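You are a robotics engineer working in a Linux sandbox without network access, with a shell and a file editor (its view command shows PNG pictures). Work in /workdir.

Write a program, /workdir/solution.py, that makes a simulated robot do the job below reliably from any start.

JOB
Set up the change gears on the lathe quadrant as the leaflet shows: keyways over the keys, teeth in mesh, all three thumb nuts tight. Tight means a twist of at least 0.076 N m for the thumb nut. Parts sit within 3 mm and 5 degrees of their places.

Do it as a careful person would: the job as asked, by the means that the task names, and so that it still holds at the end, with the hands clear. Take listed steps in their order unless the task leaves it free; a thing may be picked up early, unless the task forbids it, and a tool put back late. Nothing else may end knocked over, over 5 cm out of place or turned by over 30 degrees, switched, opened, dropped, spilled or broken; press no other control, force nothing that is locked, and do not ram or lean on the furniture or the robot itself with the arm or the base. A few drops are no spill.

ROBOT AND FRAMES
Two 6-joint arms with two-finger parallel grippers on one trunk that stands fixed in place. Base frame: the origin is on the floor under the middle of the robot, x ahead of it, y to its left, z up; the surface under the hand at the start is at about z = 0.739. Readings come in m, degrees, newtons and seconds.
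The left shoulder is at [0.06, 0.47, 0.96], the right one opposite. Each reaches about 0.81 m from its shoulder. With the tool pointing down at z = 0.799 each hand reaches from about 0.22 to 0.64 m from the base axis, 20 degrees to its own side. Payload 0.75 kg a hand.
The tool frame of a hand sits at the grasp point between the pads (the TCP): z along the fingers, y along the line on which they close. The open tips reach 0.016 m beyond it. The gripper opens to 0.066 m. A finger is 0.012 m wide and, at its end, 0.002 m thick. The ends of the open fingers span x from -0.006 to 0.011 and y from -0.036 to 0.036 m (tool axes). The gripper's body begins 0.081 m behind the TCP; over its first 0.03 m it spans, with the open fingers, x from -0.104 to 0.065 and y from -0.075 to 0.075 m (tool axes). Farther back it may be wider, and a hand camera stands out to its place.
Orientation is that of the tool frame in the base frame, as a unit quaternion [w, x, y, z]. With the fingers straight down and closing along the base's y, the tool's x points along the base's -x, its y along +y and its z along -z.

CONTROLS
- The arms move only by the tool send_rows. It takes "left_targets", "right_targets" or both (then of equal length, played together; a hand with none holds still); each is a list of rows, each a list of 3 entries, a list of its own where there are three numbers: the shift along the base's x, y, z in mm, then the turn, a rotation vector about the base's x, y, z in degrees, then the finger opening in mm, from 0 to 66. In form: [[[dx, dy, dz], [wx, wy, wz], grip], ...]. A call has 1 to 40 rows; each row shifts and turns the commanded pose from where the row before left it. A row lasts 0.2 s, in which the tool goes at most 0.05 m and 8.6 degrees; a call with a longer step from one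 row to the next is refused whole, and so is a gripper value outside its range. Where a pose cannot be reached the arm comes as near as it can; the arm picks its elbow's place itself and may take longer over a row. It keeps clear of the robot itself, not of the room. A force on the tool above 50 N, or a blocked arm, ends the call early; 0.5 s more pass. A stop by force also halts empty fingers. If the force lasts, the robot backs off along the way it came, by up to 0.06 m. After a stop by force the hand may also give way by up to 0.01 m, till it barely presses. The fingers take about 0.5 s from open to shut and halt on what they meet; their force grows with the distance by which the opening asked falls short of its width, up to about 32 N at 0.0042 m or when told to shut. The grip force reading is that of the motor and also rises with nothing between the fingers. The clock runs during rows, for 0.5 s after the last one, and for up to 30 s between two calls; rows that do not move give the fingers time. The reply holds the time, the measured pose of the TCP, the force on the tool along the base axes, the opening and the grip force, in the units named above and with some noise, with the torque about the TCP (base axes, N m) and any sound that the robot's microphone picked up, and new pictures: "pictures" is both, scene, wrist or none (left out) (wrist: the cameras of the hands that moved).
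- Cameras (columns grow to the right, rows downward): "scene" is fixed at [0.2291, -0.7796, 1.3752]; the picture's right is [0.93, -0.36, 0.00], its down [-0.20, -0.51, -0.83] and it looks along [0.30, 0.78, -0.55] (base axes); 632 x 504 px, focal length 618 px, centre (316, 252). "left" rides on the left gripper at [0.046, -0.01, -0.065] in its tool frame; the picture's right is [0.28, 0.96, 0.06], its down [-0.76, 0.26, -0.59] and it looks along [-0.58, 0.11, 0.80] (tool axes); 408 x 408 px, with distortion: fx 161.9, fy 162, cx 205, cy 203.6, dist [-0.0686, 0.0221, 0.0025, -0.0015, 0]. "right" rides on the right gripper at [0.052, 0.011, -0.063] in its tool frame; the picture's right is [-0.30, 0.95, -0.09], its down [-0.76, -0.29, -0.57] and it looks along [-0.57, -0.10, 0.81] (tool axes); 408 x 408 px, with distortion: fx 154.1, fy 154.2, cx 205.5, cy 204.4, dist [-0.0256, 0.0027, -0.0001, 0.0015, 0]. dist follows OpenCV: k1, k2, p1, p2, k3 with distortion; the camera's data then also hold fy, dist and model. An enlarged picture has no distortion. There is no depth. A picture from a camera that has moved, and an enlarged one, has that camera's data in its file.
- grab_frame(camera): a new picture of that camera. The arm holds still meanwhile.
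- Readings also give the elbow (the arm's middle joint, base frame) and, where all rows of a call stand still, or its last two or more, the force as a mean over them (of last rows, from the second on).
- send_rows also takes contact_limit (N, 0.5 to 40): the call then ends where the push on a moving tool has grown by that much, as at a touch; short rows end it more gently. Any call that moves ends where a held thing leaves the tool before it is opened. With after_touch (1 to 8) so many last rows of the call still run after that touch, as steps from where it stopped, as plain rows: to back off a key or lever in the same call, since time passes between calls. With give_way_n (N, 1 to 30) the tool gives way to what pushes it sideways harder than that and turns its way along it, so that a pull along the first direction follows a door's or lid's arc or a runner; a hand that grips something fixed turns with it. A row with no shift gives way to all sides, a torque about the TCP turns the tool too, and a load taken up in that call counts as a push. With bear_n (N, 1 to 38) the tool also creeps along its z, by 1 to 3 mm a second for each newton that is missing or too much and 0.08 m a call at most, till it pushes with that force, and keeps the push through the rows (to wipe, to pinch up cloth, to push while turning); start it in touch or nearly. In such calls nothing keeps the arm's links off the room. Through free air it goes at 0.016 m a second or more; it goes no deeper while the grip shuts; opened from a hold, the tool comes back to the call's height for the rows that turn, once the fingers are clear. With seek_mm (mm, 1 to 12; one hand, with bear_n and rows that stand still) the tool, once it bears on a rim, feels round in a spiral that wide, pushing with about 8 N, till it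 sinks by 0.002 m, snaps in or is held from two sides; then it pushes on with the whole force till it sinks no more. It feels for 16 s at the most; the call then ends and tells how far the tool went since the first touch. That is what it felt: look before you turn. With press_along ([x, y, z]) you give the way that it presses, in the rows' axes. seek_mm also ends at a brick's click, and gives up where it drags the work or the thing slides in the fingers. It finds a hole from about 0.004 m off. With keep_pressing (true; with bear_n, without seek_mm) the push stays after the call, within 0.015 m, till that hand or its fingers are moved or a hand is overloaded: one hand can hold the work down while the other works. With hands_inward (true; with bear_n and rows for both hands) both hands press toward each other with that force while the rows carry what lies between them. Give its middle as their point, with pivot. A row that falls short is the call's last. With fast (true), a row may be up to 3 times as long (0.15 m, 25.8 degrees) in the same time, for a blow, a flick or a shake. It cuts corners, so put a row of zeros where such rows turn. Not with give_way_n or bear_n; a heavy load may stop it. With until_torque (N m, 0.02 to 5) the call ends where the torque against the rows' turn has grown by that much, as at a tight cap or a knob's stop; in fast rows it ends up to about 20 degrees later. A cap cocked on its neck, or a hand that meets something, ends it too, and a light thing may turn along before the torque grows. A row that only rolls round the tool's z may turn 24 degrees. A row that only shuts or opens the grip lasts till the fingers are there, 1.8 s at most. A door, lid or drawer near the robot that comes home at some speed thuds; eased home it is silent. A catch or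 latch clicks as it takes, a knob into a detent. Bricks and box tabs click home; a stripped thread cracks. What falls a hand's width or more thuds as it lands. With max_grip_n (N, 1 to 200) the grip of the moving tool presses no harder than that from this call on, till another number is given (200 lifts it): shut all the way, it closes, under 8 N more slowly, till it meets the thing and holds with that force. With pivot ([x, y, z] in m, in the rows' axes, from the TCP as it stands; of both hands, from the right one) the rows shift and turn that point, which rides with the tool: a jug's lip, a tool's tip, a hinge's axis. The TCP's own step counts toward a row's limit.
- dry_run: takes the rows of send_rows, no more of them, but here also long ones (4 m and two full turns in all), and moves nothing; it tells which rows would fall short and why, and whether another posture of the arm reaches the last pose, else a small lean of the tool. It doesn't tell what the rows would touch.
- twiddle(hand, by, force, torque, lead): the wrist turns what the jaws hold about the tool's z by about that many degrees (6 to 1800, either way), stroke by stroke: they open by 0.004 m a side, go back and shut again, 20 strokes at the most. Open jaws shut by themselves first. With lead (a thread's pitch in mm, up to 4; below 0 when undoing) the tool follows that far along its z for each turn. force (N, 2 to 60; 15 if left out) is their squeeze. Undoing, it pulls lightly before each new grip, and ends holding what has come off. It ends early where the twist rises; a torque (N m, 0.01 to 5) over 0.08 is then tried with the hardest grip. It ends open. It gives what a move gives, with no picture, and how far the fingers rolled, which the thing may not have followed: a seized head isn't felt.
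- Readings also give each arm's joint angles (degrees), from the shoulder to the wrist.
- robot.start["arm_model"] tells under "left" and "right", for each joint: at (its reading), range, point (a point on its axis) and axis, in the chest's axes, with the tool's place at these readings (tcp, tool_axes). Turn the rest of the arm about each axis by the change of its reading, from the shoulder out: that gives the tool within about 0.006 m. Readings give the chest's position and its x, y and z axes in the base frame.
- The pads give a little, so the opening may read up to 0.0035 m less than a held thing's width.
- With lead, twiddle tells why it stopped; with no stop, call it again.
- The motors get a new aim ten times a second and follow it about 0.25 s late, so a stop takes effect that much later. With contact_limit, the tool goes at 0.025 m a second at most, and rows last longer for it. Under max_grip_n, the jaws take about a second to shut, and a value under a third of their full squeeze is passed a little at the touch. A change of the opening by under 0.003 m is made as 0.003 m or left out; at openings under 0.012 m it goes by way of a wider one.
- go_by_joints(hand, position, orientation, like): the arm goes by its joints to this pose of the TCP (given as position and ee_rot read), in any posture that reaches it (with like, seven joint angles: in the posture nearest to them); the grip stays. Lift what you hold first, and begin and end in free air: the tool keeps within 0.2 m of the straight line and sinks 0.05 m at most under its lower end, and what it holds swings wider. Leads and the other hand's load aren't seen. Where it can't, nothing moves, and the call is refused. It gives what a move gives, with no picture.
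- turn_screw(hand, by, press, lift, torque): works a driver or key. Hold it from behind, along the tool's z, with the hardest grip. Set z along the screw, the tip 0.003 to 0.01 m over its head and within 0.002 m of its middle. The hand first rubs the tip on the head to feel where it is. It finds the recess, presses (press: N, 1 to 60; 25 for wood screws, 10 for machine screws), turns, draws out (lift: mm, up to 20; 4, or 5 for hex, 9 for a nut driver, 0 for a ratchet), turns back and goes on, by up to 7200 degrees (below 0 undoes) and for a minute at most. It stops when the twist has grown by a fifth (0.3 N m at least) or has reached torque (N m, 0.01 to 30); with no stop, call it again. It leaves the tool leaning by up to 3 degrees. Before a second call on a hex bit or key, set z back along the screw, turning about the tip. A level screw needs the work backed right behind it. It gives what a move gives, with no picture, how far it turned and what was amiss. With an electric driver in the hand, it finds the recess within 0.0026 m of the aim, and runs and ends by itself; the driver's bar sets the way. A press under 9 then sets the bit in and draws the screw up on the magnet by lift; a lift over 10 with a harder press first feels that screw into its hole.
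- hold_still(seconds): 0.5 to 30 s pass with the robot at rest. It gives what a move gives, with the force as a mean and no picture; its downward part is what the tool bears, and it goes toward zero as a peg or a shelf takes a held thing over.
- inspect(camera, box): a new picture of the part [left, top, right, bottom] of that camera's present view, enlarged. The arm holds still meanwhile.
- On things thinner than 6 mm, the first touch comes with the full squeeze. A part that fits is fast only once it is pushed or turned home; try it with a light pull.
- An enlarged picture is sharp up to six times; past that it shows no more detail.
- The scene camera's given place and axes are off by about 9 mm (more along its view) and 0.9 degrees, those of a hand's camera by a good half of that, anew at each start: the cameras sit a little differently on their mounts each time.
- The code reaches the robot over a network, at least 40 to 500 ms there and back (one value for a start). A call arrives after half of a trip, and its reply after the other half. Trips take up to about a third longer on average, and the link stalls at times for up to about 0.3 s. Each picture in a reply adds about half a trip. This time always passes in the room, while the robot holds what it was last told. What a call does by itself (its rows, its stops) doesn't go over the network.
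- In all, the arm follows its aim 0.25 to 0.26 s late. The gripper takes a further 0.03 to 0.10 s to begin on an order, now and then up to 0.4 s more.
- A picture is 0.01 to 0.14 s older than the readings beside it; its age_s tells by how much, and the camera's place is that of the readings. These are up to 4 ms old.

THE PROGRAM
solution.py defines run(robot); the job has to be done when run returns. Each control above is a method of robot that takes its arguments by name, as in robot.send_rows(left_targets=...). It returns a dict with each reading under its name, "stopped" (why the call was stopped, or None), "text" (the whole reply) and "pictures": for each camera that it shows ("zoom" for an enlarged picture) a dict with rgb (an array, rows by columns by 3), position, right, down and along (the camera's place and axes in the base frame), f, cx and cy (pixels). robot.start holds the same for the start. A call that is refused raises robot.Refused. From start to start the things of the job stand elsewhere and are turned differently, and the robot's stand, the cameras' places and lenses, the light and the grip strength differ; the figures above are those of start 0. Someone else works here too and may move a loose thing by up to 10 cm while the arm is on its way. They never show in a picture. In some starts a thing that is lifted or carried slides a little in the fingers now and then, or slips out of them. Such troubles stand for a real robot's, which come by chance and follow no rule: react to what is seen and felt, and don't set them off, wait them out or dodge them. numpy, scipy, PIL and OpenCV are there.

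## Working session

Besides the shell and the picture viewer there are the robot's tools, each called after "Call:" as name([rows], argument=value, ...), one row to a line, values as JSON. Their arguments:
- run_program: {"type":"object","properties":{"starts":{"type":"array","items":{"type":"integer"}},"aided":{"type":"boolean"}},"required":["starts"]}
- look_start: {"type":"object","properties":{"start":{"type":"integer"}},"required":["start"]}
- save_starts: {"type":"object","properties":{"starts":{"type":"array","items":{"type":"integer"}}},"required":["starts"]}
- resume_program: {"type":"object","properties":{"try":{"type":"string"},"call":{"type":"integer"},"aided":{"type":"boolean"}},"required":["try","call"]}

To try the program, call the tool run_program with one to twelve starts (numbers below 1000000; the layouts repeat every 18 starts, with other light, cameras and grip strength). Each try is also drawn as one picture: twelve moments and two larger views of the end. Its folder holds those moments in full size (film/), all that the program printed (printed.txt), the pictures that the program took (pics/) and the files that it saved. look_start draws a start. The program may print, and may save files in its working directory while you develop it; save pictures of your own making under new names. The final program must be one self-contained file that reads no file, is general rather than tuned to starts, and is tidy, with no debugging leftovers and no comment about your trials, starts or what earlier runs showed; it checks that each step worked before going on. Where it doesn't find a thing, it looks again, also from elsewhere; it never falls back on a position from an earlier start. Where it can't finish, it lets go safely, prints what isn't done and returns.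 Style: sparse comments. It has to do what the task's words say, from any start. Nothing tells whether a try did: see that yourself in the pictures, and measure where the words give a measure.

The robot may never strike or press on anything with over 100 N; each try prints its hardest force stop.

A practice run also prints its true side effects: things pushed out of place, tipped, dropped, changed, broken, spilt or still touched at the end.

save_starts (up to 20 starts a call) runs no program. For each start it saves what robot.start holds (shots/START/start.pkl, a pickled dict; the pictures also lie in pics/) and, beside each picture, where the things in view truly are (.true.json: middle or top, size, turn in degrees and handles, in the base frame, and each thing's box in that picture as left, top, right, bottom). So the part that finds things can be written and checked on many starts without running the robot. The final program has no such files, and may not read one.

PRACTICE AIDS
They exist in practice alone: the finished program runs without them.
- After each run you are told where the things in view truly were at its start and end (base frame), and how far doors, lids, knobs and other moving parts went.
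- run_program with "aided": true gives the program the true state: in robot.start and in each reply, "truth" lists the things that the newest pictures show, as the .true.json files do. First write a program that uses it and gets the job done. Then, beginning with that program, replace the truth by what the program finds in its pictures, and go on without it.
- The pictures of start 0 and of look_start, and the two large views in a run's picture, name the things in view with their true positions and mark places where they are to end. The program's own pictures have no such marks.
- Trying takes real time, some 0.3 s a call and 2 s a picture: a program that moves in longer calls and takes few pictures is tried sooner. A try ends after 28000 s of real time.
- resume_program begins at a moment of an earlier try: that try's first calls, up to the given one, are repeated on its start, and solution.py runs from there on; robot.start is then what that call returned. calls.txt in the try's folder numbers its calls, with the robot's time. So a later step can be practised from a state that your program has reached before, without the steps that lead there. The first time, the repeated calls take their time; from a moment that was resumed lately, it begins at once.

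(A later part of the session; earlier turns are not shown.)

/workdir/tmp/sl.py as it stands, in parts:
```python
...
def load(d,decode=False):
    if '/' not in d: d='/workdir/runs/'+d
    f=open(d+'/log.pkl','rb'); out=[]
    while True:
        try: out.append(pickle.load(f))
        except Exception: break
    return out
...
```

```bash
cd /workdir && cat src/h_*.py dev/rec.py dev/mk.py tmp/o tmp/sf.py tmp/sl.py; ls runs | tail -5
```

```text
from g_hands import *
#---


# ---------------------------------------------------------------- the job

LEAFLET = [(BUSH, "A", PLATE), (BUSH, "B", PLATE), (BUSH, "C", PLATE),
           (IRON, "B", LOWER), (STEEL, "A", LOWER), (SPACER, "C", LOWER),
           (BRASS, "B", UPPER), (FIBRE, "C", UPPER), (SPACER, "A", UPPER),
           (NUT, "A", TIP), (NUT, "B", TIP), (NUT, "C", TIP)]
KEY_TURNS = {"A": -0.8, "B": 0.0, "C": -3.0}
MATES = {STEEL: IRON, FIBRE: BRASS}
PITCH, STROKE = 1.25, 290


class Job(Hands):

    def __init__(self, robot):
        super().__init__(robot)
        self.refused, self.keys, self.home = robot.Refused, dict(KEY_TURNS), None

    def persist(self, step, *args, tries=8):
        """Repeats a step until it works, putting things in order after each setback."""
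        trouble = None
        for _ in range(tries):
            try:
                if trouble:
                    self.recover()
                return step(*args)
            except (Setback, self.refused) as setback:
                trouble = setback
                trace("SETBACK", setback)
        raise Failure(trouble)

    def recover(self):
        for arm in self.arms:
            if arm.part and arm.opening < 6:
                self.let_go(arm, None)
            elif arm.part:
                self.set_aside(arm)
            elif arm.gap < arm.opening:
                arm.release(arm.opening + 1)
        if not self.quadrant.found:
            self.locate_quadrant()

    def survey(self):
        self.locate_quadrant()
        overview = self.scene.snap(around([450, 0, TABLE], [300, 640, 0]))
        self.search(self.scene, PATCHES)
        for arm in self.arms:
            self.travel(arm, arm.facing(self.quadrant.pose[:3, 3], 170, 20))
            self.see_fingers(arm)
            self.persist(self.calibrate, arm, [(170, 20, 0, 0), (120, 10, 45, 0), (150, 35, -45, 15),
                                               (110, 10, 0, -15), (200, 10, -20, 0)], tries=3)
        self.map_boards(overview)

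    def draw_near(self):
        """Brings the quadrant to where both hands can work on it from straight above."""
        self.locate_parts()
        Q, scale = self.quadrant.pose, self.belief.scale
        middle = np.mean([self.quadrant.seat(stud, 0)[:3, 3] for stud in "AC"], axis=0)
        dx = max(285 - middle[0], STAND[0] + 35 - apply(Q, FOOTPRINT * scale)[:, 0].min())
        way = self.way_to([pose([dx, y - middle[1], 0]) @ Q for y in (0, 15, -15)])
        self.clear_way(way)
        if self.home is None:
            self.home = Q
        arm = self.slide_quadrant(way, STUD, PLATE)
        arm.release(STUD.width + 4)
        self.rise(arm)
        self.watch_quadrant(arm, 3, 2)
        miss = offset(self.quadrant.pose, way[-1])
        if norm(miss[:2]) > 12 or abs(miss[5]) > 15:
            raise Setback("the quadrant did not come along")

    def get_bearings(self):
        for arm in self.arms[::-1]:
            self.rise(arm)
            arm.grip(66)
            self.calibrate(arm, [(90, 0, roll, 0) for roll in (-140, -70, 0, 70, 140)])

    def meshing(self, kind, stud, near):
        """The turn of the gear, next to `near`, at which its teeth fall between those of its mate."""
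        if kind not in MATES:
            return near
        line = heading(np.subtract(STUDS[stud], STUDS["B"]))
        turn = line + 180 + (MATES[kind].teeth * (line - self.keys["B"]) - 180) / kind.teeth
        return near + wrap(turn - near, 360 / kind.teeth)

    def thread(self, arm, stud, bottom):
        """Lowers the held part over its stud. Where it catches, lifts it, looks and aims anew."""
        kind, random = arm.part.kind, np.random.default_rng(int(arm.q[0] * 1e3) % 1000)
        entry = self.meshing(kind, stud, self.keys[stud]) if bottom == UPPER else self.keys[stud]
        final = self.meshing(kind, stud, KEY_TURNS[stud]) if bottom == LOWER else entry
        ledges = [TIP + 1] + [SHOULDER] * (bottom < SHOULDER) + [UPPER] * (kind is STEEL)
        jog = np.zeros(6)

        def at(z):
            turn = np.interp(z, [UPPER + 3, SHOULDER - 4], [final, entry])
            return nudge(self.quadrant.seat(stud, z, turn), jog) @ inv(arm.hold)

        z = TIP + 12
        self.travel(arm, at(z))
        for attempt in range(16):
            self.watch_hold(arm)
            self.watch_quadrant(arm)
            for ledge in [ledge for ledge in ledges if ledge < z]:
                if ledge + 6 < z < TIP + 6:
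                    z = self.lower(arm, at, z, ledge + 2.5)
                    if z > ledge + 5.5:
                        break
                z = ledge + 2
                arm.settle(at(z), 0.35 if kind is NUT or ledge == SHOULDER else 0.7)
                trace("ledge", ledge, offset(arm.pose, at(z)).round(1))
            else:
                z = self.lower(arm, at, z, bottom - 3)
            trace("thread", kind.name, stud, attempt, z, bottom)
            if z < bottom + 1.3:
                return
            z += 3
            jog = random.normal(size=6) * [0.4, 0.4, 0, 0, 0, 2] * min(attempt // 2 / 2, 1.5)
            arm.line(at(z), learn=0)
        raise Setback(f"the {kind.name} does not go over stud {stud}")

    def install(self, kind, stud, bottom):
        for _ in range(4):
            loose = [part for part in self.parts if part.kind is kind and part.place == "table"]
            if self.missing:
                self.locate_parts()
                loose = [part for part in self.parts if part.kind is kind and part.place == "table"]
            if not loose:
                raise Failure(f"no {kind.name} can be found")
            seat = self.quadrant.seat(stud, bottom, self.keys[stud])
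            part = min(loose, key=lambda part: norm(part.middle - seat[:3, 3]))
            arm = self.pick(part, seat)
            T = seat @ inv(arm.hold)
            if self.suits(arm, kind, T, self.obstacles(seat[:3, 3])) < 60 and arm.reaches(T, 0.4):
                break
            self.set_aside(arm)
        else:
            raise Setback(f"no grip on the {kind.name} suits stud {stud}")
        self.thread(arm, stud, bottom)
        self.let_go(arm, "table")
        arm.line(raised(arm.pose, self.quadrant.seat(stud, TIP + 40)[2, 3] - arm.pose[2, 3]), 4)
        arm.grip(66)
        self.quadrant.fitted.append((kind, np.r_[STUDS[stud], bottom]))
        try:
            self.watch_quadrant(arm, 1.5, 1.5)
            T = self.measure(arm.camera, kind, self.quadrant.seat(stud, bottom, heading((inv(self.quadrant.pose) @ part.pose)[:3, 0])), 1.5, 1, 2)
            miss = None if T is None else offset(T, self.quadrant.seat(stud, bottom))
            trace("VERIFY", kind.name, stud, miss)
            if miss is None or norm(miss[:2]) > 1.2 or abs(miss[2]) > 1.8 or norm(miss[3:5]) > 4:
                raise Setback(f"the {kind.name} does not sit on stud {stud}")
        except Setback:
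            self.quadrant.fitted.pop()
            raise
        part.place = "stud"
        if kind is not NUT:
            self.keys[stud] = miss[5]

    def tighten(self, stud):
        """Runs the nut down stroke by stroke, then pulls it tight."""
        scale, place = self.belief.scale, self.quadrant.fitted[-1][1]
        arm = self.nearest_arm(self.quadrant.seat(stud, 0)[:3, 3])

        def where():
            seat = self.quadrant.seat(stud, place[2])
            return grasp(NUT, seat, scale, heading(seat[:3, 3] - arm.chain.shoulder) + STROKE / 2, 0)

        def look():
            self.watch_quadrant(arm, 1.5, 2)
            T = self.measure(arm.camera, NUT, self.quadrant.seat(stud, place[2]), 1, 0.5, 1)
            if T is None:
                raise Setback(f"the nut is not seen on stud {stud}")
            place[2] = (T[2, 3] - self.quadrant.pose[2, 3]) / scale

        self.travel(arm, raised(where(), 30))
        arm.grip(self.opening_for(NUT))
        self.close_in(arm, where, 9, look)
        for _ in range(14):
            arm.settle(where(), 0.45)
            trace("stroke", stud, place[2], offset(arm.pose, where()).round(1))
            if not arm.clasp(NUT.width * scale):
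                raise Setback(f"the fingers missed the nut on stud {stud}")
            arm.roll(STROKE, PITCH, until_torque=0.06)
            trace("rolled", arm.q[5], arm.moment[2], arm.opening, arm.stopped)
            tight = bool(arm.stopped) and place[2] < SHOULDER + 2.5 and self.pull_tight(arm)
            arm.grip(self.opening_for(NUT))
            if tight:
                self.rise(arm)
                look()
                trace("TIGHT", stud, place[2])
                return
            arm.roll(wrap(heading(arm.pose[:3, 1]) - heading(where()[:3, 1]) + 160) - 160, step=22)
            look()
        raise Setback(f"the nut on stud {stud} does not get tight")

    def pull_tight(self, arm):
        for _ in range(12):
            if abs(arm.q[5]) > 168:
                break
            arm.roll(4)
            trace("pull", arm.q[5], arm.moment[2], arm.opening)
            if abs(arm.moment[2]) > 0.33:
                return True
        return False

    def put_back(self):
        way = self.way_to([self.home])
        arm = self.slide_quadrant(way, NUT, SHOULDER)
        arm.release(NUT.width + 4)
        self.rise(arm)

    def work(self):
        self.survey()
        self.persist(self.draw_near)
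        self.persist(self.get_bearings, tries=3)
        for kind, stud, bottom in LEAFLET:
            self.persist(self.install, kind, stud, bottom)
            if kind is NUT:
                self.persist(self.tighten, stud, tries=4)
        self.persist(self.put_back, tries=4)
        for arm in self.arms:
            self.rest(arm)
#---


import pickle,time,os,traceback
cv2.setNumThreads(1)
np.set_printoptions(precision=2,suppress=True,linewidth=220,legacy='1.25')
_f=open('out.txt','w'); _log=open('log.pkl','wb'); RB=None
def say(*a): print(RB.n if RB else 0,*[f'{x:.2f}' if isinstance(x,(float,np.floating)) else x for x in a],file=_f,flush=True)
def _slim(r):
    r=dict(r); r.pop('text',None)
    if r.get('pictures'): r['pictures']={k:{**p,'rgb':cv2.imencode('.jpg',p['rgb'],[1,96,cv2.IMWRITE_JPEG_SAMPLING_FACTOR,cv2.IMWRITE_JPEG_SAMPLING_FACTOR_444])[1]} for k,p in r['pictures'].items()}
    return r
def keep(*a): pickle.dump(a,_log); _log.flush()
class Rec:
    def __init__(s,robot):
        global RB; RB=s; s.r=robot; s.start=robot.start; s.Refused=robot.Refused; s.n=0; s.truth=robot.start.get('truth',[]); s.last=robot.start; keep('start',0,{},_slim(robot.start))
    def __getattr__(s,n):
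        def f(**k):
            r=getattr(s.r,n)(**k); s.n+=1; keep(n,s.n,k,_slim(r)); s.last=r
            if r.get('pictures') and 'truth' in r: s.truth=r['truth']
            for p in (r.get('pictures') or {}).values(): p['n']=s.n
            odd=[l for l in r['text'].split('\n') if not l.startswith(('left','right','chest','clock'))]
            if odd and n=='send_rows': say('TEXT',odd)
            return r
        return f
_vi=View.__init__
def _vinit(s,p): _vi(s,p); s.n=p.get('n',0)
View.__init__=_vinit
_fi=Fit.__init__
def _finit(s,views,edges,T,info): _fi(s,views,edges,T,info); s.edges=edges
Fit.__init__=_finit
def tpose(t): return pose([t['centre'][0]*1000,t['centre'][1]*1000,t['foot_top_z'][0]*1000],rot(t['yaw']*Z))
def nameof(t): return getattr(getattr(t,'kind',None),'name',None) or getattr(t,'name',None) or getattr(t,'side','quadrant')
def terr(name,T):
    c=[t for t in RB.truth if name in t['name'] and 'foot_top_z' in t and name not in('left','right')]
    if not c: return ''
    t=min(c,key=lambda t:norm((tpose(t)-T)[:3,3])); return np.r_[(T-tpose(t))[:3,3],wrap(heading(T[:3,0])-t['yaw'])].round(1)
def keepfit(name,fit,score): keep('fit',fit.views[0].n,{},dict(name=name,T=fit.T,edges=np.float32(fit.edges),score=score,info=fit.info,hidden=cv2.imencode('.png',fit.views[0].hidden)[1]))
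def trace(what,*a):
    if what in('look','measure'):
        cam,thing,fit,score,guess=a; keepfit(nameof(thing),fit,score)
        say(what,cam.name,nameof(thing),score,'seen',fit.seen,'inn',(both(cam.pose)@offset(fit.T,guess)).round(1),'err',terr(nameof(thing),cam.to_base(fit.T)))
    elif what=='identify':
        if len(a)>3:
            cam,spot,score,kind,tilt,fit=a; keepfit('id '+kind.name,fit,score); say('id',cam.name,spot.round(),score,kind.name,tilt,terr(kind.name,cam.to_base(fit.T)))
    else: say(what,*a)
def run(robot):
    t0=time.time(); job=Job(Rec(robot))
    try: job.work(); say('DONE')
    except Exception: say('CRASH',traceback.format_exc())
    say('time',time.time()-t0)
import sys
out=[]
for f in sys.argv[1:]:
    s=open(f).read(); out.append(s.split('#---\n',1)[-1])
open('/workdir/solution.py','w').write(''.join(out))
#!/bin/bash
# o run [grep -E pattern] [tail n]
grep -E "${2:-.}" /workdir/runs/$1/out.txt | sed 's/  */ /g; s/\[ /[/g' | tail -${3:-1000}
from sl import *; from mont import mont
def show(run,ns,size=400,cols=4,crop=1.5,out='/workdir/tmp/a.png'):
    P={};ims=[];F={}
    for e in load(run):
        if e[0]=='fit': F.setdefault(e[1],[]).append(e[3])
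        elif isinstance(e[3],dict) and e[3].get('pictures') and e[1] in ns: P[e[1]]=e[3]
    for n in ns:
        if n not in P: continue
        v=View(pic(P[n]))
        if n not in F: im=cv2.resize(v.rgb[...,::-1],None,fx=size/v.size.max(),fy=size/v.size.max()); cv2.putText(im,str(n),(3,14),0,0.45,(0,255,255),1); ims.append(im)
        for f in F.get(n,[]):
            v.hidden=cv2.imdecode(f['hidden'],0); uv=v.uv(apply(f['T'],f['edges'][:,:3]))
            ims.append(drawfit(v,f['T'],f['edges'].astype(float),crop if crop and np.ptp(uv,axis=0).max()*crop<v.size.max() else None,size,f"{n} {f['name']} {f['score']:.2f}"))
    if out: mont(ims,min(cols,len(ims)),out)
    return ims
if __name__=='__main__':
    a=sys.argv[1:]; o={}; ims=[]; runs=[]
    for x in a:
        if '=' in x: k,v=x.split('='); o[k]=eval(v)
        elif 'start' in x: runs.append((x,[]))
        elif '-' in x: p,q=x.split('-'); runs[-1][1].extend(range(int(p),int(q)+1))
        else: runs[-1][1].append(int(x))
    for r,ns in runs: ims+=show(r,ns,out=None,**o)
    mont(ims,min(o.get('cols',4),len(ims)),'/workdir/tmp/a.png')
import pickle,cv2,sys,glob,numpy as np
sys.path[:0]=['/workdir/src','/workdir/tmp']
np.set_printoptions(precision=2,suppress=True,linewidth=220)
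def load(d,decode=False):
    if '/' not in d: d='/workdir/runs/'+d
    f=open(d+'/log.pkl','rb'); out=[]
    while True:
        try: out.append(pickle.load(f))
        except Exception: break
    return out
def pic(r,k=None):
    p=r['pictures']; p=p[k] if k else list(p.values())[0]
    return {**p,'rgb':cv2.imdecode(p['rgb'],1)}
def full(r):
    return {**r,'pictures':{k:pic(r,k) for k in r['pictures']}}
def save(n,rgb): cv2.imwrite(n,rgb[...,::-1])
from c_shapes import *
KINDS={'keyed bush':BUSH,'small steel gear':STEEL,'large iron gear':IRON,'small brass gear':BRASS,'large fibre gear':FIBRE,'gear spacer':SPACER,'thumb nut':NUT}
def tpose(t): return pose([t['centre'][0]*1000,t['centre'][1]*1000,t['foot_top_z'][0]*1000],rot(t['yaw']*Z))
def drawfit(view,T,edges,crop=None,size=300,txt='',col=None):
    im=view.rgb[...,::-1].copy(); h,sh=view.support(T,edges); uv=view.uv(apply(T,edges[:,:3]))
    im[view.hidden>0]=(im[view.hidden>0]*0.6+np.array([60,0,0])).astype(np.uint8)
    if crop:
        c=(uv.min(0)+uv.max(0))/2; r=np.ptp(uv,axis=0).max()*0.5*crop
    else: c=view.size/2; r=view.size.max()/2
    k=size/(2*r); M=np.float32([[k,0,size/2-k*c[0]],[0,k,size/2-k*c[1]]]); im=cv2.warpAffine(im,M,(size,size),flags=cv2.INTER_CUBIC)
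    im=cv2.convertScaleAbs((im/255.)**0.7*255)
    for p,w,s in zip((uv-c)*k+size/2,h,sh):
        if abs(p).max()<5000: cv2.circle(im,tuple(np.int32(p*8)),7,col or ((255,0,0) if not s else (0,255,0) if w>.4 else (0,0,255)),-1,cv2.LINE_AA,3)
    cv2.putText(im,txt,(3,14),0,0.45,(0,255,255),1)
    return im
021_start9
022_start0
022_start12
023_start2
024_start2
```

```bash
cd /workdir && tmp/o 024_start2 '.' | awk '$1>=200 && $1<=360' | cut -c1-200
```

```text
204 look left quadrant 0.72 seen 0.84 inn [0.1 -0.7 0.2 0. 0.1 -0.3] err [-0.3 -4. -1.1 -0.1]
205 measure left bush 0.61 seen 1.00 inn [-0.3 0.1 0.8 0.1 0.1 0.5] err [0.1 -3.3 -2.3 0.3]
205 VERIFY bush A [-0.3 0.12 0.87 0.1 0.1 -0.59]
208 look left bush 0.62 seen 1.00 inn [1.9 -0.2 -0.7 0.1 0.1 -3.9] err [4.5 -4.9 -0.5 -1.9]
208 plan bush left 0.06 [(0, 0.71, 15), (0, 0.88, -10)]
212 look left bush 0.67 seen 1.00 inn [0.1 0.1 -0.1 -0. -0.1 -0.5] err [4.6 -4.8 -0.5 -0.4]
216 look left bush 0.69 seen 0.98 inn [0.1 0.3 -0.4 0. -0. -0.2] err [4.6 -4.5 -0.9 -0.6]
220 close_in [-0.6 0.1 0.2 0.1 0.1 0.1]
221 clasp 15.40 16.74
224 measure left bush 0.62 seen 0.47 inn [-0.8 -0.4 -0. 0. 0.2 -0.2] err [4.4 -5. -0.5 -0.8]
227 measure left bush 0.54 seen 0.49 inn [-0.7 0.6 -1.4 -1.6 -1.8 -0.6] err [-1.3 -3.7 -0.7 1.2]
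228 look left quadrant 0.72 seen 0.52 inn [-0.2 0.1 0.1 -0.1 0. 0.2] err [-0.4 -3.9 -1.2 0. ]
236 ledge 48.60 [0.5 -0.1 0.1 0.1 0.1 0. ]
237 lower 47.10 [0.5 -1.2 0.9 -0.3 -0. 0.1]
238 lower 43.60 [-0.4 0.4 0.6 -0.1 0.1 -0.1]
239 lower 42.40 [0.4 -0.1 0.4 -0.1 -0.1 -0.1]
246 ledge 39.90 [0.1 -0.2 1. 0.1 0.1 0.1]
247 lower 38.40 [0.5 -0.7 3.8 -0.2 -0. 0.1]
247 thread bush B 0 42.21 16.40
249 measure left bush 0.57 seen 0.49 inn [-0.1 -0.5 -0.2 1. 0.9 -0.3] err [-1.3 -3.2 -0.4 0.7]
250 look left quadrant 0.74 seen 0.46 inn [0.3 -0.1 0.1 -0.1 0.1 0.1] err [-0.1 -4. -1.1 0.1]
258 ledge 39.90 [-0.3 -0.7 -0.8 -0.2 -0.1 -0.2]
259 lower 38.40 [-0.2 -0.7 2.9 -0.3 -0. 0.1]
260 lower 34.90 [-0.1 0.3 4. -0.4 0. 0.1]
260 thread bush B 1 38.88 16.40
262 measure left bush 0.69 seen 0.49 inn [0.3 -0.6 0.8 1. 1.3 -0.1] err [-0.6 -4. -2.2 0.9]
263 look left quadrant 0.72 seen 0.48 inn [-0.2 -0.2 -0. -0.1 0. -0. ] err [-0.3 -4.1 -1.2 0. ]
271 ledge 39.90 [0.2 0.7 0.2 0.1 0.1 0.2]
272 lower 38.40 [0.7 -1. 2.5 -0.6 -0.3 0.2]
273 lower 34.90 [0.8 -1. 6. -0.5 -0.2 -0.1]
273 thread bush B 2 40.87 16.40
275 measure left bush 0.66 seen 0.49 inn [0.1 -0.1 0.7 0.1 0.1 0.1] err [-1.2 -3.5 -2.6 0.2]
276 look left quadrant 0.71 seen 0.49 inn [0.1 0. 0. -0. 0. 0. ] err [-1.2 -4. -1.2 0.1]
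278 ledge 39.90 [0.3 -0.3 -0.4 0. -0.1 0. ]
279 lower 38.40 [-0.2 -0.9 2.7 -0.3 0.1 0.1]
280 lower 34.90 [-0.1 -1.2 6. -0.5 -0. 0.1]
280 thread bush B 3 40.94 16.40
282 measure left bush 0.70 seen 0.48 inn [0. -0.2 0.6 -0.1 0. -0.5] err [-0.2 -3.9 -2.7 -0.1]
283 look left quadrant 0.71 seen 0.47 inn [0.1 -0.3 -0.1 -0.1 0. -0. ] err [-1.1 -4.3 -1.4 0. ]
287 ledge 39.90 [-0. -0.5 0.7 -0.3 -0. -0.2]
288 lower 38.40 [0.3 0. 2.1 -0.1 -0.1 0.2]
289 lower 34.90 [0.1 -0.1 3.4 -0. -0.1 0.1]
289 thread bush B 4 38.26 16.40
291 measure left bush 0.68 seen 0.49 inn [0.1 0.1 0.4 -0.1 0.1 0.4] err [-0.8 -3.8 -2. 0.2]
292 look left quadrant 0.72 seen 0.47 inn [0. 0.2 0.1 -0. 0. 0. ] err [-1.1 -4. -1.1 0.1]
294 ledge 39.90 [0.3 0.2 -0.7 -0. 0.1 -0.1]
295 lower 38.40 [0.5 0.2 1.9 -0.1 -0. 0.1]
296 lower 34.90 [0.7 -0. 5.2 -0.2 -0.1 0.1]
296 thread bush B 5 40.11 16.40
298 measure left bush 0.67 seen 0.49 inn [0. -0.5 1.4 -0.2 0. 0.1] err [-1.1 -3.5 -2.7 1.1]
299 look left quadrant 0.71 seen 0.48 inn [-0.1 0. -0. -0.1 0. 0. ] err [-1.3 -4. -1.3 0.1]
302 ledge 39.90 [0.2 -0.2 0.8 -0.1 -0.2 0.1]
303 lower 38.40 [-0.1 -1.1 2.8 -0.4 -0.1 -0.3]
304 lower 34.90 [0.2 -1. 5.2 -0.3 -0.1 0.2]
304 thread bush B 6 40.07 16.40
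306 measure left bush 0.68 seen 0.49 inn [-0.2 0.1 0.8 -0.1 -0. -0.1] err [-0.5 -4.2 -2.1 0.4]
307 look left quadrant 0.70 seen 0.46 inn [0.4 -0.7 0.2 -0.1 0. -0. ] err [-0.9 -3.7 -1. 0. ]
315 ledge 39.90 [0.7 -0.4 1.3 0.1 0.1 0. ]
316 lower 38.40 [0.1 -0.5 2.3 -0.3 0.1 0.1]
317 lower 34.90 [0.2 -0.5 5.8 -0.3 -0.1 0.1]
317 thread bush B 7 40.71 16.40
319 measure left bush 0.68 seen 0.49 inn [-0.3 0. 0.7 -0. 0.1 -0. ] err [-0.5 -3.9 -1.9 0.8]
320 look left quadrant 0.69 seen 0.47 inn [0.2 -0. 0.3 -0. 0.1 0.1] err [-0.7 -3.7 -0.9 0. ]
322 ledge 39.90 [0.2 0.2 -0. -0.1 -0. -0. ]
323 lower 38.40 [0.5 -1. 2. -0.4 0. -0. ]
324 lower 34.90 [0.9 -1.5 5.7 -0.5 -0.3 0.1]
324 thread bush B 8 40.60 16.40
326 measure left bush 0.69 seen 0.49 inn [-0.3 0.2 0.5 0.1 0. 0. ] err [-0.6 -3.7 -2. 0.7]
327 look left quadrant 0.71 seen 0.47 inn [0.1 -0.6 0. -0. 0.1 -0.1] err [-0.6 -3.4 -1.1 -0.1]
334 ledge 39.90 [-0.2 -0.5 -0.5 -0.1 -0. -0.1]
335 lower 38.40 [0.2 -1. 2.1 -0.3 -0.1 -0.1]
336 lower 34.90 [0.2 -0.9 5.7 -0.4 -0.2 -0.1]
336 thread bush B 9 40.59 16.40
338 measure left bush 0.67 seen 0.49 inn [-0.1 0.1 0.3 0. 0.1 -0.2] err [-0.3 -3.4 -2.8 1.1]
339 look left quadrant 0.70 seen 0.48 inn [0.2 -0. -0. -0.1 0. 0. ] err [-0.4 -3.3 -1.2 -0.1]
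343 ledge 39.90 [0.2 -0.3 0.5 -0. -0.1 0.2]
344 lower 38.40 [0.3 0.4 1.5 -0.2 -0.2 0.2]
345 lower 34.90 [-0.1 0.2 0.7 0.1 -0. -0. ]
346 lower 31.40 [0. 0.2 0.8 0. 0. 0.1]
347 lower 27.90 [0.1 0.2 1.5 -0.1 0. 0.1]
348 lower 24.40 [0.2 0.4 0.6 -0. -0.1 0.2]
349 lower 20.90 [-0.2 0.1 1.2 0. 0. -0. ]
350 lower 17.40 [0. 0.5 1.3 -0. -0.1 -0.2]
351 lower 13.90 [0.1 0.3 2.6 0. 0. 0.1]
352 lower 13.40 [0.5 0. 3.2 -0.1 -0.2 0.1]
352 thread bush B 10 16.57 16.40
357 look left quadrant 0.71 seen 0.83 inn [0.3 -0.8 -0. 0.1 -0. -0.4] err [-1.1 -3.1 -1.2 -0.5]
358 measure left bush 0.58 seen 1.00 inn [-0.1 0.3 0.8 0.1 -0. -0.9] err [-0.7 -3.9 -2.2 -0.4]
358 VERIFY bush B [-0.13 0.27 0.83 0.08 -0.01 0.05]
```

```bash
cd /workdir/tmp && cat > t1.py <<'E'
from sl import *
L=load('024_start2')
for e in L:
    if e[0]=='fit' or not(243<=e[1]<=262): continue
    r=e[3]
    T=r.get('truth',[])
    b=[t for t in T if 'bush' in t['name'] or 'quad' in t['name']]
    print(e[1],e[0],r['left_position'],r['left_force'],[(t['name'][:6],t['centre'],t.get('foot_top_z'),t.get('yaw'),t.get('tilt')) for t in b])
for e in L:
    if e[1]==250 and e[0]!='fit':
        for t in e[3]['truth']: print(t)
E
python3 t1.py | cut -c1-420
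```

```text
243 send_rows [0.3101, 0.0003, 0.8087] [-6.3, 10.9, 0.5] [('lathe ', [0.294, -0.034, 0.764], [0.739, 0.79], -86.0, 0), ('keyed ', [0.306, 0.001, 0.795], [0.782, 0.808], -87.0, 3), ('keyed ', [0.608, 0.499, 0.751], [0.739, 0.763], -20.0, 0), ('keyed ', [0.286, 0.045, 0.77], [0.758, 0.782], -87.0, 0)]
244 send_rows [0.3116, -0.0005, 0.8101] [-3.5, 4.6, 1.4] [('lathe ', [0.294, -0.034, 0.764], [0.739, 0.79], -86.0, 0), ('keyed ', [0.308, 0.0, 0.796], [0.783, 0.809], -87.0, 3), ('keyed ', [0.608, 0.499, 0.751], [0.739, 0.763], -20.0, 0), ('keyed ', [0.286, 0.045, 0.77], [0.758, 0.782], -87.0, 0)]
245 send_rows [0.3104, 0.0002, 0.8071] [4.2, -7.5, -0.2] [('lathe ', [0.294, -0.034, 0.764], [0.739, 0.79], -86.0, 0), ('keyed ', [0.307, 0.001, 0.793], [0.78, 0.806], -87.0, 3), ('keyed ', [0.608, 0.499, 0.751], [0.739, 0.763], -20.0, 0), ('keyed ', [0.286, 0.045, 0.77], [0.758, 0.782], -87.0, 0)]
246 send_rows [0.3109, -0.0004, 0.8098] [-6.0, 11.3, -1.2] [('lathe ', [0.294, -0.034, 0.764], [0.739, 0.79], -86.0, 0), ('keyed ', [0.307, 0.0, 0.796], [0.783, 0.809], -87.0, 3), ('keyed ', [0.608, 0.499, 0.751], [0.739, 0.763], -20.0, 0), ('keyed ', [0.286, 0.045, 0.77], [0.758, 0.782], -87.0, 0)]
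247 send_rows [0.3113, -0.0009, 0.8089] [1.5, -3.9, 8.5] [('lathe ', [0.294, -0.034, 0.764], [0.739, 0.79], -86.0, 0), ('keyed ', [0.308, -0.001, 0.795], [0.782, 0.808], -87.0, 3), ('keyed ', [0.608, 0.499, 0.751], [0.739, 0.763], -20.0, 0), ('keyed ', [0.286, 0.045, 0.77], [0.758, 0.782], -87.0, 0)]
248 send_rows [0.3108, 0.0008, 0.809] [2.3, -4.6, -4.3] [('lathe ', [0.294, -0.034, 0.764], [0.739, 0.79], -86.0, 0), ('keyed ', [0.307, 0.001, 0.795], [0.782, 0.809], -87.0, 3), ('keyed ', [0.608, 0.499, 0.751], [0.739, 0.763], -20.0, 0), ('keyed ', [0.286, 0.045, 0.77], [0.758, 0.782], -87.0, 0)]Traceback (most recent call last):
  File "/workdir/tmp/t1.py", line 8, in <module>
    print(e[1],e[0],r['left_position'],r['left_force'],[(t['name'][:6],t['centre'],t.get('foot_top_z'),t.get('yaw'),t.get('tilt')) for t in b])
                    ~^^^^^^^^^^^^^^^^^
KeyError: 'left_position'
```

```bash
cd /workdir && tmp/o 024_start2 '.' | awk '$1>=690 && $1<=800' | cut -c1-160
```

```text
690 lower 22.51 [0. -0.4 1.3 -0.1 -0. -0.3]
691 lower 19.01 [0.2 -0. 4.2 0.1 -0.2 -0.2]
691 thread iron gear B 4 23.23 19.40
693 measure right iron gear 0.75 seen 0.95 inn [-0.2 -0.1 -0.2 -0.1 0.1 0.1] err [-0.8 -4.9 -1.8 -0.8]
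694 look right quadrant 0.69 seen 0.36 inn [0.2 -0.1 -0.1 -0.1 -0.1 0. ] err [-1. -4.4 -0.5 -0.5]
695 lower 22.73 [0.7 0.3 0.6 0.3 -0.2 -0. ]
696 lower 19.23 [0.8 0.2 3.8 0.3 -0.3 -0.1]
696 thread iron gear B 5 23.08 19.40
698 measure right iron gear 0.75 seen 0.95 inn [0.1 0.4 0.1 -0. 0.1 -0.1] err [-0.6 -4.5 -1.6 -0.2]
699 look right quadrant 0.69 seen 0.34 inn [0.4 0.3 0.1 -0.1 -0.1 -0. ] err [-0.7 -4.1 -0.4 -0.5]
700 lower 22.58 [0.1 -0.3 0.5 0.1 -0.2 -0.2]
701 lower 19.08 [0. 0.1 4.1 0.1 -0. 0.2]
701 thread iron gear B 6 23.20 19.40
703 measure right iron gear 0.74 seen 0.95 inn [-0.2 0.5 0.1 0. 0.1 -0. ] err [-0.5 -4.2 -1. -0.7]
704 look right quadrant 0.70 seen 0.33 inn [-0.2 -0. -0. -0. -0.1 -0. ] err [-1. -4.1 -0.5 -0.5]
705 lower 22.70 [0. 0. 2.1 -0.1 -0. -0.1]
706 lower 19.20 [-0.1 0.1 4.1 0.1 -0.1 -0. ]
706 thread iron gear B 7 23.31 19.40
708 measure right iron gear 0.77 seen 0.95 inn [0. 0.2 -0.1 0.1 0.1 0. ] err [-0.3 -4.3 -1.2 -1. ]
709 look right quadrant 0.71 seen 0.35 inn [0.2 -0.2 0.1 -0.1 -0.1 0.1] err [-0.8 -4.2 -0.4 -0.5]
710 lower 22.81 [0.3 -0.1 1. 0. -0.1 -0. ]
711 lower 19.31 [0.4 0.5 3.8 0.2 -0.2 -0.1]
711 thread iron gear B 8 23.08 19.40
713 measure right iron gear 0.76 seen 0.95 inn [-0.3 -0.1 0.1 -0.1 0.1 0. ] err [-0.8 -4.7 -1. -0.9]
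714 look right quadrant 0.69 seen 0.33 inn [-0. -0.1 0.1 0. -0.1 -0. ] err [-1. -4.2 -0.3 -0.5]
715 lower 22.58 [0.6 -0.1 0.4 0.1 -0. -0.1]
716 lower 19.08 [1. 0.2 4. 0.3 -0.2 -0.1]
716 thread iron gear B 9 23.03 19.40
718 measure right iron gear 0.76 seen 0.95 inn [0. 0.1 0.3 -0.2 -0.1 -0. ] err [-0.8 -4.6 -1.3 -0.7]
719 look right quadrant 0.68 seen 0.33 inn [-0.1 0.1 0.1 0. -0.1 -0. ] err [-1.1 -4.2 -0.4 -0.5]
720 lower 22.53 [0.2 0.1 0.5 0.2 -0.2 -0.1]
721 lower 19.03 [0.4 0.3 4.1 0.3 -0.1 0. ]
721 thread iron gear B 10 23.16 19.40
723 measure right iron gear 0.75 seen 0.95 inn [-0.1 0.1 -0.1 -0. 0.2 0.2] err [-0.5 -4.5 -0.9 -0.4]
724 look right quadrant 0.70 seen 0.36 inn [0.3 0.1 0. -0. -0.1 0.1] err [-0.8 -4.1 -0.4 -0.5]
725 lower 22.66 [0.1 0.2 0.4 0. 0.1 -0.3]
726 lower 19.16 [0.5 0.6 3.9 0.2 -0. -0. ]
726 thread iron gear B 11 23.09 19.40
728 measure right iron gear 0.76 seen 0.95 inn [-0.1 0. -0. -0.2 0.2 0. ] err [-1.1 -4.5 -1.3 -0.1]
729 look right quadrant 0.70 seen 0.35 inn [-0.4 -0.9 -0. -0. -0.1 -0. ] err [-0.3 -4. -0.5 -0.5]
730 lower 22.59 [-0.6 0.8 0.5 0. 0.1 0.2]
731 lower 19.09 [-0.1 1.2 3.9 0.4 -0.1 0.1]
731 thread iron gear B 12 23.03 19.40
733 measure right iron gear 0.77 seen 0.95 inn [0.1 0. 0.3 -0.2 0.2 0.1] err [-0.9 -4.6 -1.4 -0.1]
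734 look right quadrant 0.69 seen 0.36 inn [0.1 -0.2 0. -0. -0.1 0. ] err [-0.2 -4.2 -0.4 -0.5]
735 lower 22.53 [0.4 0.2 0.5 0.1 -0.1 0. ]
736 lower 19.03 [0.7 0.6 4. 0.2 -0.1 0.1]
736 thread iron gear B 13 23.06 19.40
738 measure right iron gear 0.76 seen 0.95 inn [-0.1 -0.1 -0. -0.2 -0. 0. ] err [-1.1 -4.6 -1.2 -1. ]
739 look right quadrant 0.70 seen 0.35 inn [-0. 0.1 -0. -0. -0.1 -0. ] err [-0.3 -4.1 -0.5 -0.5]
740 lower 22.56 [0.7 -0. 0.6 -0. -0.2 -0. ]
741 lower 19.06 [0.9 0.4 4.2 0.3 -0.2 -0.1]
741 thread iron gear B 14 23.25 19.40
743 measure right iron gear 0.75 seen 0.95 inn [-0. 0.2 -0. 0. 0.1 0.2] err [-0.7 -4.2 -1.6 -0.3]
744 look right quadrant 0.72 seen 0.35 inn [0.1 -0.1 -0.2 -0. -0.1 0. ] err [-0.2 -4.1 -0.7 -0.5]
745 lower 22.75 [0.5 -1.3 0.9 -0.2 -0.1 -0. ]
746 lower 19.25 [1.2 -0.4 4.1 -0.2 -0.1 -0.1]
746 thread iron gear B 15 23.31 19.40
747 SETBACK the iron gear does not go over stud B
754 lower 2.50 [0.6 1.5 5.4 0.2 -0.3 0.2]
760 look right iron gear 0.76 seen 1.00 inn [-0.9 -0.9 1.6 0.2 -0.1 -10.1] err [-3.2 -3.4 1.6 -11.1]
760 plan iron gear right 2.52 [(0, 0.51, 25), (0, 0.88, 121)]
765 look right iron gear 0.81 seen 1.00 inn [0.1 -0. -0.5 0.2 -0.2 -0.1] err [-3. -3.4 0.6 88.8]
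768 look right iron gear 0.79 seen 1.00 inn [0.2 -0.3 -0.4 0.3 -0.2 0. ] err [-2.9 -3.7 0.4 88.8]
773 close_in [-0.6 -1.1 -0.2 -0.2 0.1 -0. ]
774 clasp 59.30 59.63
777 measure right iron gear 0.73 seen 0.95 inn [1.1 0.1 -0.2 0.2 -0. -0.2] err [-3.1 -4.1 1. 89.2]
780 measure right iron gear 0.78 seen 0.95 inn [0.3 -0.3 -0.3 -0.4 -0.1 0.1] err [-0.6 -4.3 -1.5 89.6]
781 look right quadrant 0.74 seen 0.47 inn [0.3 1. 0. 0. -0.3 0.1] err [-0.9 -4. -0.6 -0.4]
784 ledge 48.60 [0.8 0.2 -1.3 -0. -0.2 0.3]
785 lower 47.10 [-0.2 0.2 -3. 0. 0.2 -0.1]
786 lower 43.60 [-0.3 0.2 -0.5 0.1 0. -0.1]
787 lower 42.40 [-0.3 0.1 -3. -0. 0.1 -0. ]
795 ledge 39.90 [-0.3 0.2 -2.4 -0. 0.1 -0. ]
796 lower 38.40 [-0.2 0.2 0.5 -0. 0.1 -0. ]
797 lower 34.90 [-0.4 -0.9 -0.6 -0. 0.1 -0.1]
798 lower 31.40 [-0.4 -1.2 0.1 -0.4 0.2 0. ]
799 lower 27.90 [-0.2 -0.9 -0.2 -0.1 0.2 0. ]
800 lower 24.40 [-0.2 -0.6 1.2 -0.2 0. 0. ]
```

```bash
cd /workdir/tmp && cat > tr.py <<'E'
from sl import *
run=sys.argv[1]; a,b=map(int,sys.argv[2].split('-')); names=sys.argv[3].split(','); 
for e in load(run):
    if e[0]=='fit' or not(a<=e[1]<=b) or e[0]=='inspect': continue
    r=e[3]; s='left' if 'left_targets' in e[2] else 'right'
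    T=[t for t in r.get('truth',[]) if any(n in t['name'] for n in names)]
    p=np.array(r[s+'_position'])
    T=[t for t in T if 'quad' in t['name'] or norm((np.array(t['centre'])-p)[:2])<.04]
    print(e[1],s[0],(p*1000).round(1),r[s+'_force'],round(r[s+'_opening']*1000,1),' | '.join(f"{t['name'].split()[1]} {[round(x*1000) for x in t['centre'][:2]+t['foot_top_z']]} y{t['yaw']:.0f} t{t.get('tilt')}" for t in T))
E
python3 tr.py 024_start2 660-700 iron,bush,quad; python3 sf.py 024_start2 693 694 698 size=500 cols=3
```

```text
660 r [310.7  11.  810.6] [3.8, 7.5, -3.8] 59.2 quadrant [300, -29, 739, 790] y-86 t0 | bush [313, 7, 785, 810] y-83 t1 | iron [313, 7, 791, 803] y-86 t1
661 r [309.1   9.2 810.3] [2.5, 4.4, -3.3] 59.2 quadrant [300, -29, 739, 790] y-86 t0 | bush [311, 5, 785, 810] y-83 t0 | iron [312, 6, 792, 802] y-86 t0
662 r [309.5   8.8 810.3] [1.5, 3.3, -4.2] 59.2 quadrant [300, -29, 739, 790] y-86 t0 | bush [312, 5, 785, 810] y-84 t0 | iron [312, 5, 792, 802] y-86 t0
663 r [310.8  10.6 810.5] [2.1, 4.6, -4.2] 59.2 quadrant [300, -29, 739, 790] y-86 t0 | bush [313, 7, 785, 810] y-83 t1 | iron [313, 7, 791, 803] y-86 t0
664 r [310.1   9.6 810.4] [3.9, 6.1, -4.9] 59.2 quadrant [300, -29, 739, 790] y-86 t0 | bush [312, 6, 785, 810] y-84 t0 | iron [312, 6, 792, 802] y-86 t0
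665 r [310.9   9.7 808.7] [0.9, 1.8, 0.9] 59.2 quadrant [300, -29, 739, 790] y-86 t0 | bush [313, 6, 783, 808] y-83 t1 | iron [313, 6, 790, 801] y-86 t0
666 r [309.4   9.5 804.9] [-2.1, -6.6, 1.1] 59.2 quadrant [300, -29, 739, 790] y-86 t0 | bush [312, 6, 780, 805] y-83 t0 | iron [312, 6, 786, 797] y-86 t0
667 r [309.6   9.6 804.2] [-2.1, -4.3, 0.6] 59.2 quadrant [300, -29, 739, 790] y-86 t0 | bush [312, 6, 779, 804] y-83 t0 | iron [312, 6, 785, 796] y-86 t0
668 r [309.5   9.7 802.5] [-4.9, -7.7, 0.4] 59.2 quadrant [300, -29, 739, 790] y-86 t0 | bush [312, 6, 777, 802] y-83 t0 | iron [312, 6, 784, 795] y-86 t0
669 r [309.7   9.9 802.6] [-1.4, -2.2, -1.9] 59.2 quadrant [300, -29, 739, 790] y-86 t0 | bush [312, 6, 777, 802] y-83 t0 | iron [312, 6, 784, 795] y-86 t0
670 r [309.6   9.4 799.1] [-3.5, -4.6, 0.6] 59.2 quadrant [300, -29, 739, 790] y-86 t0 | bush [312, 6, 774, 798] y-84 t0 | iron [312, 6, 780, 791] y-86 t0
671 r [310.1  10.  796.4] [-2.4, -3.9, 1.1] 59.2 quadrant [300, -29, 739, 790] y-86 t0 | bush [312, 6, 771, 796] y-83 t0 | iron [312, 6, 778, 788] y-86 t0
672 r [310.1   9.8 792.7] [1.3, 1.5, 1.8] 59.2 quadrant [300, -29, 739, 790] y-86 t0 | bush [312, 6, 767, 792] y-83 t0 | iron [312, 6, 774, 785] y-86 t0
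673 r [309.8   9.3 788.5] [-6.4, -12.1, -0.3] 59.2 quadrant [300, -29, 739, 790] y-86 t0 | bush [312, 6, 763, 788] y-84 t0 | iron [312, 6, 770, 780] y-86 t0
674 r [309.9   9.9 786.3] [-2.6, -3.5, 0.9] 59.2 quadrant [300, -29, 739, 790] y-86 t0 | bush [312, 6, 761, 786] y-83 t0 | iron [312, 6, 767, 778] y-86 t0
675 r [310.1   9.8 782.9] [-0.9, -1.6, 2.2] 59.2 quadrant [300, -29, 739, 790] y-86 t0 | bush [312, 6, 758, 782] y-83 t0 | iron [312, 6, 764, 775] y-86 t0
676 r [310.4  10.  782.8] [3.8, 6.2, 8.9] 59.2 quadrant [300, -29, 739, 790] y-86 t0 | bush [312, 6, 758, 782] y-83 t0 | iron [312, 7, 764, 775] y-86 t0
677 r [309.7   9.6 784.5] [-0.8, -0.4, -5.5] 59.2 quadrant [300, -29, 739, 790] y-86 t0 | bush [312, 6, 759, 784] y-83 t0 | iron [312, 6, 766, 776] y-86 t0
680 r [310.1   9.9 783. ] [5.5, 9.3, 2.3] 59.2 quadrant [300, -29, 739, 790] y-86 t0 | bush [312, 6, 758, 782] y-84 t0 | iron [312, 7, 764, 775] y-86 t0
681 r [310.1   9.8 783. ] [-7.4, -14.0, 5.1] 59.2 quadrant [300, -29, 739, 790] y-86 t0 | bush [312, 6, 758, 782] y-83 t0 | iron [312, 7, 764, 775] y-86 t0
682 r [310.1   9.4 785.1] [-1.7, -1.8, -5.9] 59.2 quadrant [300, -29, 739, 790] y-86 t0 | bush [312, 6, 760, 784] y-83 t0 | iron [312, 6, 766, 777] y-85 t0
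685 r [309.8   9.9 782.9] [2.6, 4.5, 0.4] 59.2 quadrant [300, -29, 739, 790] y-86 t0 | bush [312, 6, 758, 782] y-83 t0 | iron [312, 7, 764, 775] y-85 t0
686 r [311.3  11.4 782.6] [-0.4, -1.6, 6.2] 59.2 quadrant [301, -27, 739, 790] y-86 t0 | bush [313, 8, 758, 782] y-83 t0 | iron [313, 8, 764, 775] y-85 t0
687 r [311.   11.2 783. ] [8.6, 15.5, -6.4] 59.2 quadrant [301, -27, 739, 790] y-86 t0 | bush [313, 8, 758, 783] y-83 t0 | iron [313, 8, 764, 775] y-85 t0
690 r [311.   11.1 783.6] [-6.5, -11.9, -0.6] 59.2 quadrant [301, -27, 739, 790] y-86 t0 | bush [313, 8, 758, 783] y-83 t0 | iron [313, 8, 765, 775] y-86 t0
691 r [311.2  11.5 782.9] [-3.5, -6.5, 3.9] 59.2 quadrant [301, -27, 739, 790] y-86 t0 | bush [313, 8, 758, 782] y-83 t0 | iron [313, 8, 764, 775] y-86 t0
692 r [310.9  11.2 783.6] [0.2, -0.5, -8.3] 59.2 quadrant [301, -27, 739, 790] y-86 t0 | bush [313, 8, 758, 783] y-81 t0 | iron [313, 8, 765, 775] y-83 t0
695 r [311.3  11.5 783.1] [6.7, 12.3, -0.7] 59.2 quadrant [301, -27, 739, 790] y-86 t0 | bush [313, 8, 758, 782] y-81 t0 | iron [313, 8, 764, 775] y-83 t1
696 r [311.4  11.4 782.7] [-6.4, -13.5, 3.7] 59.2 quadrant [301, -27, 739, 790] y-86 t0 | bush [313, 8, 758, 782] y-81 t0 | iron [313, 8, 764, 775] y-84 t0
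697 r [310.9  11.  784.5] [1.1, 1.1, -5.7] 59.2 quadrant [301, -27, 739, 790] y-86 t0 | bush [313, 8, 759, 784] y-85 t0 | iron [313, 8, 766, 776] y-87 t0
700 r [311.1  11.1 782.8] [0.6, -0.5, 3.4] 59.2 quadrant [301, -27, 739, 790] y-86 t0 | bush [313, 8, 758, 782] y-86 t0 | iron [313, 8, 764, 775] y-88 t0
```

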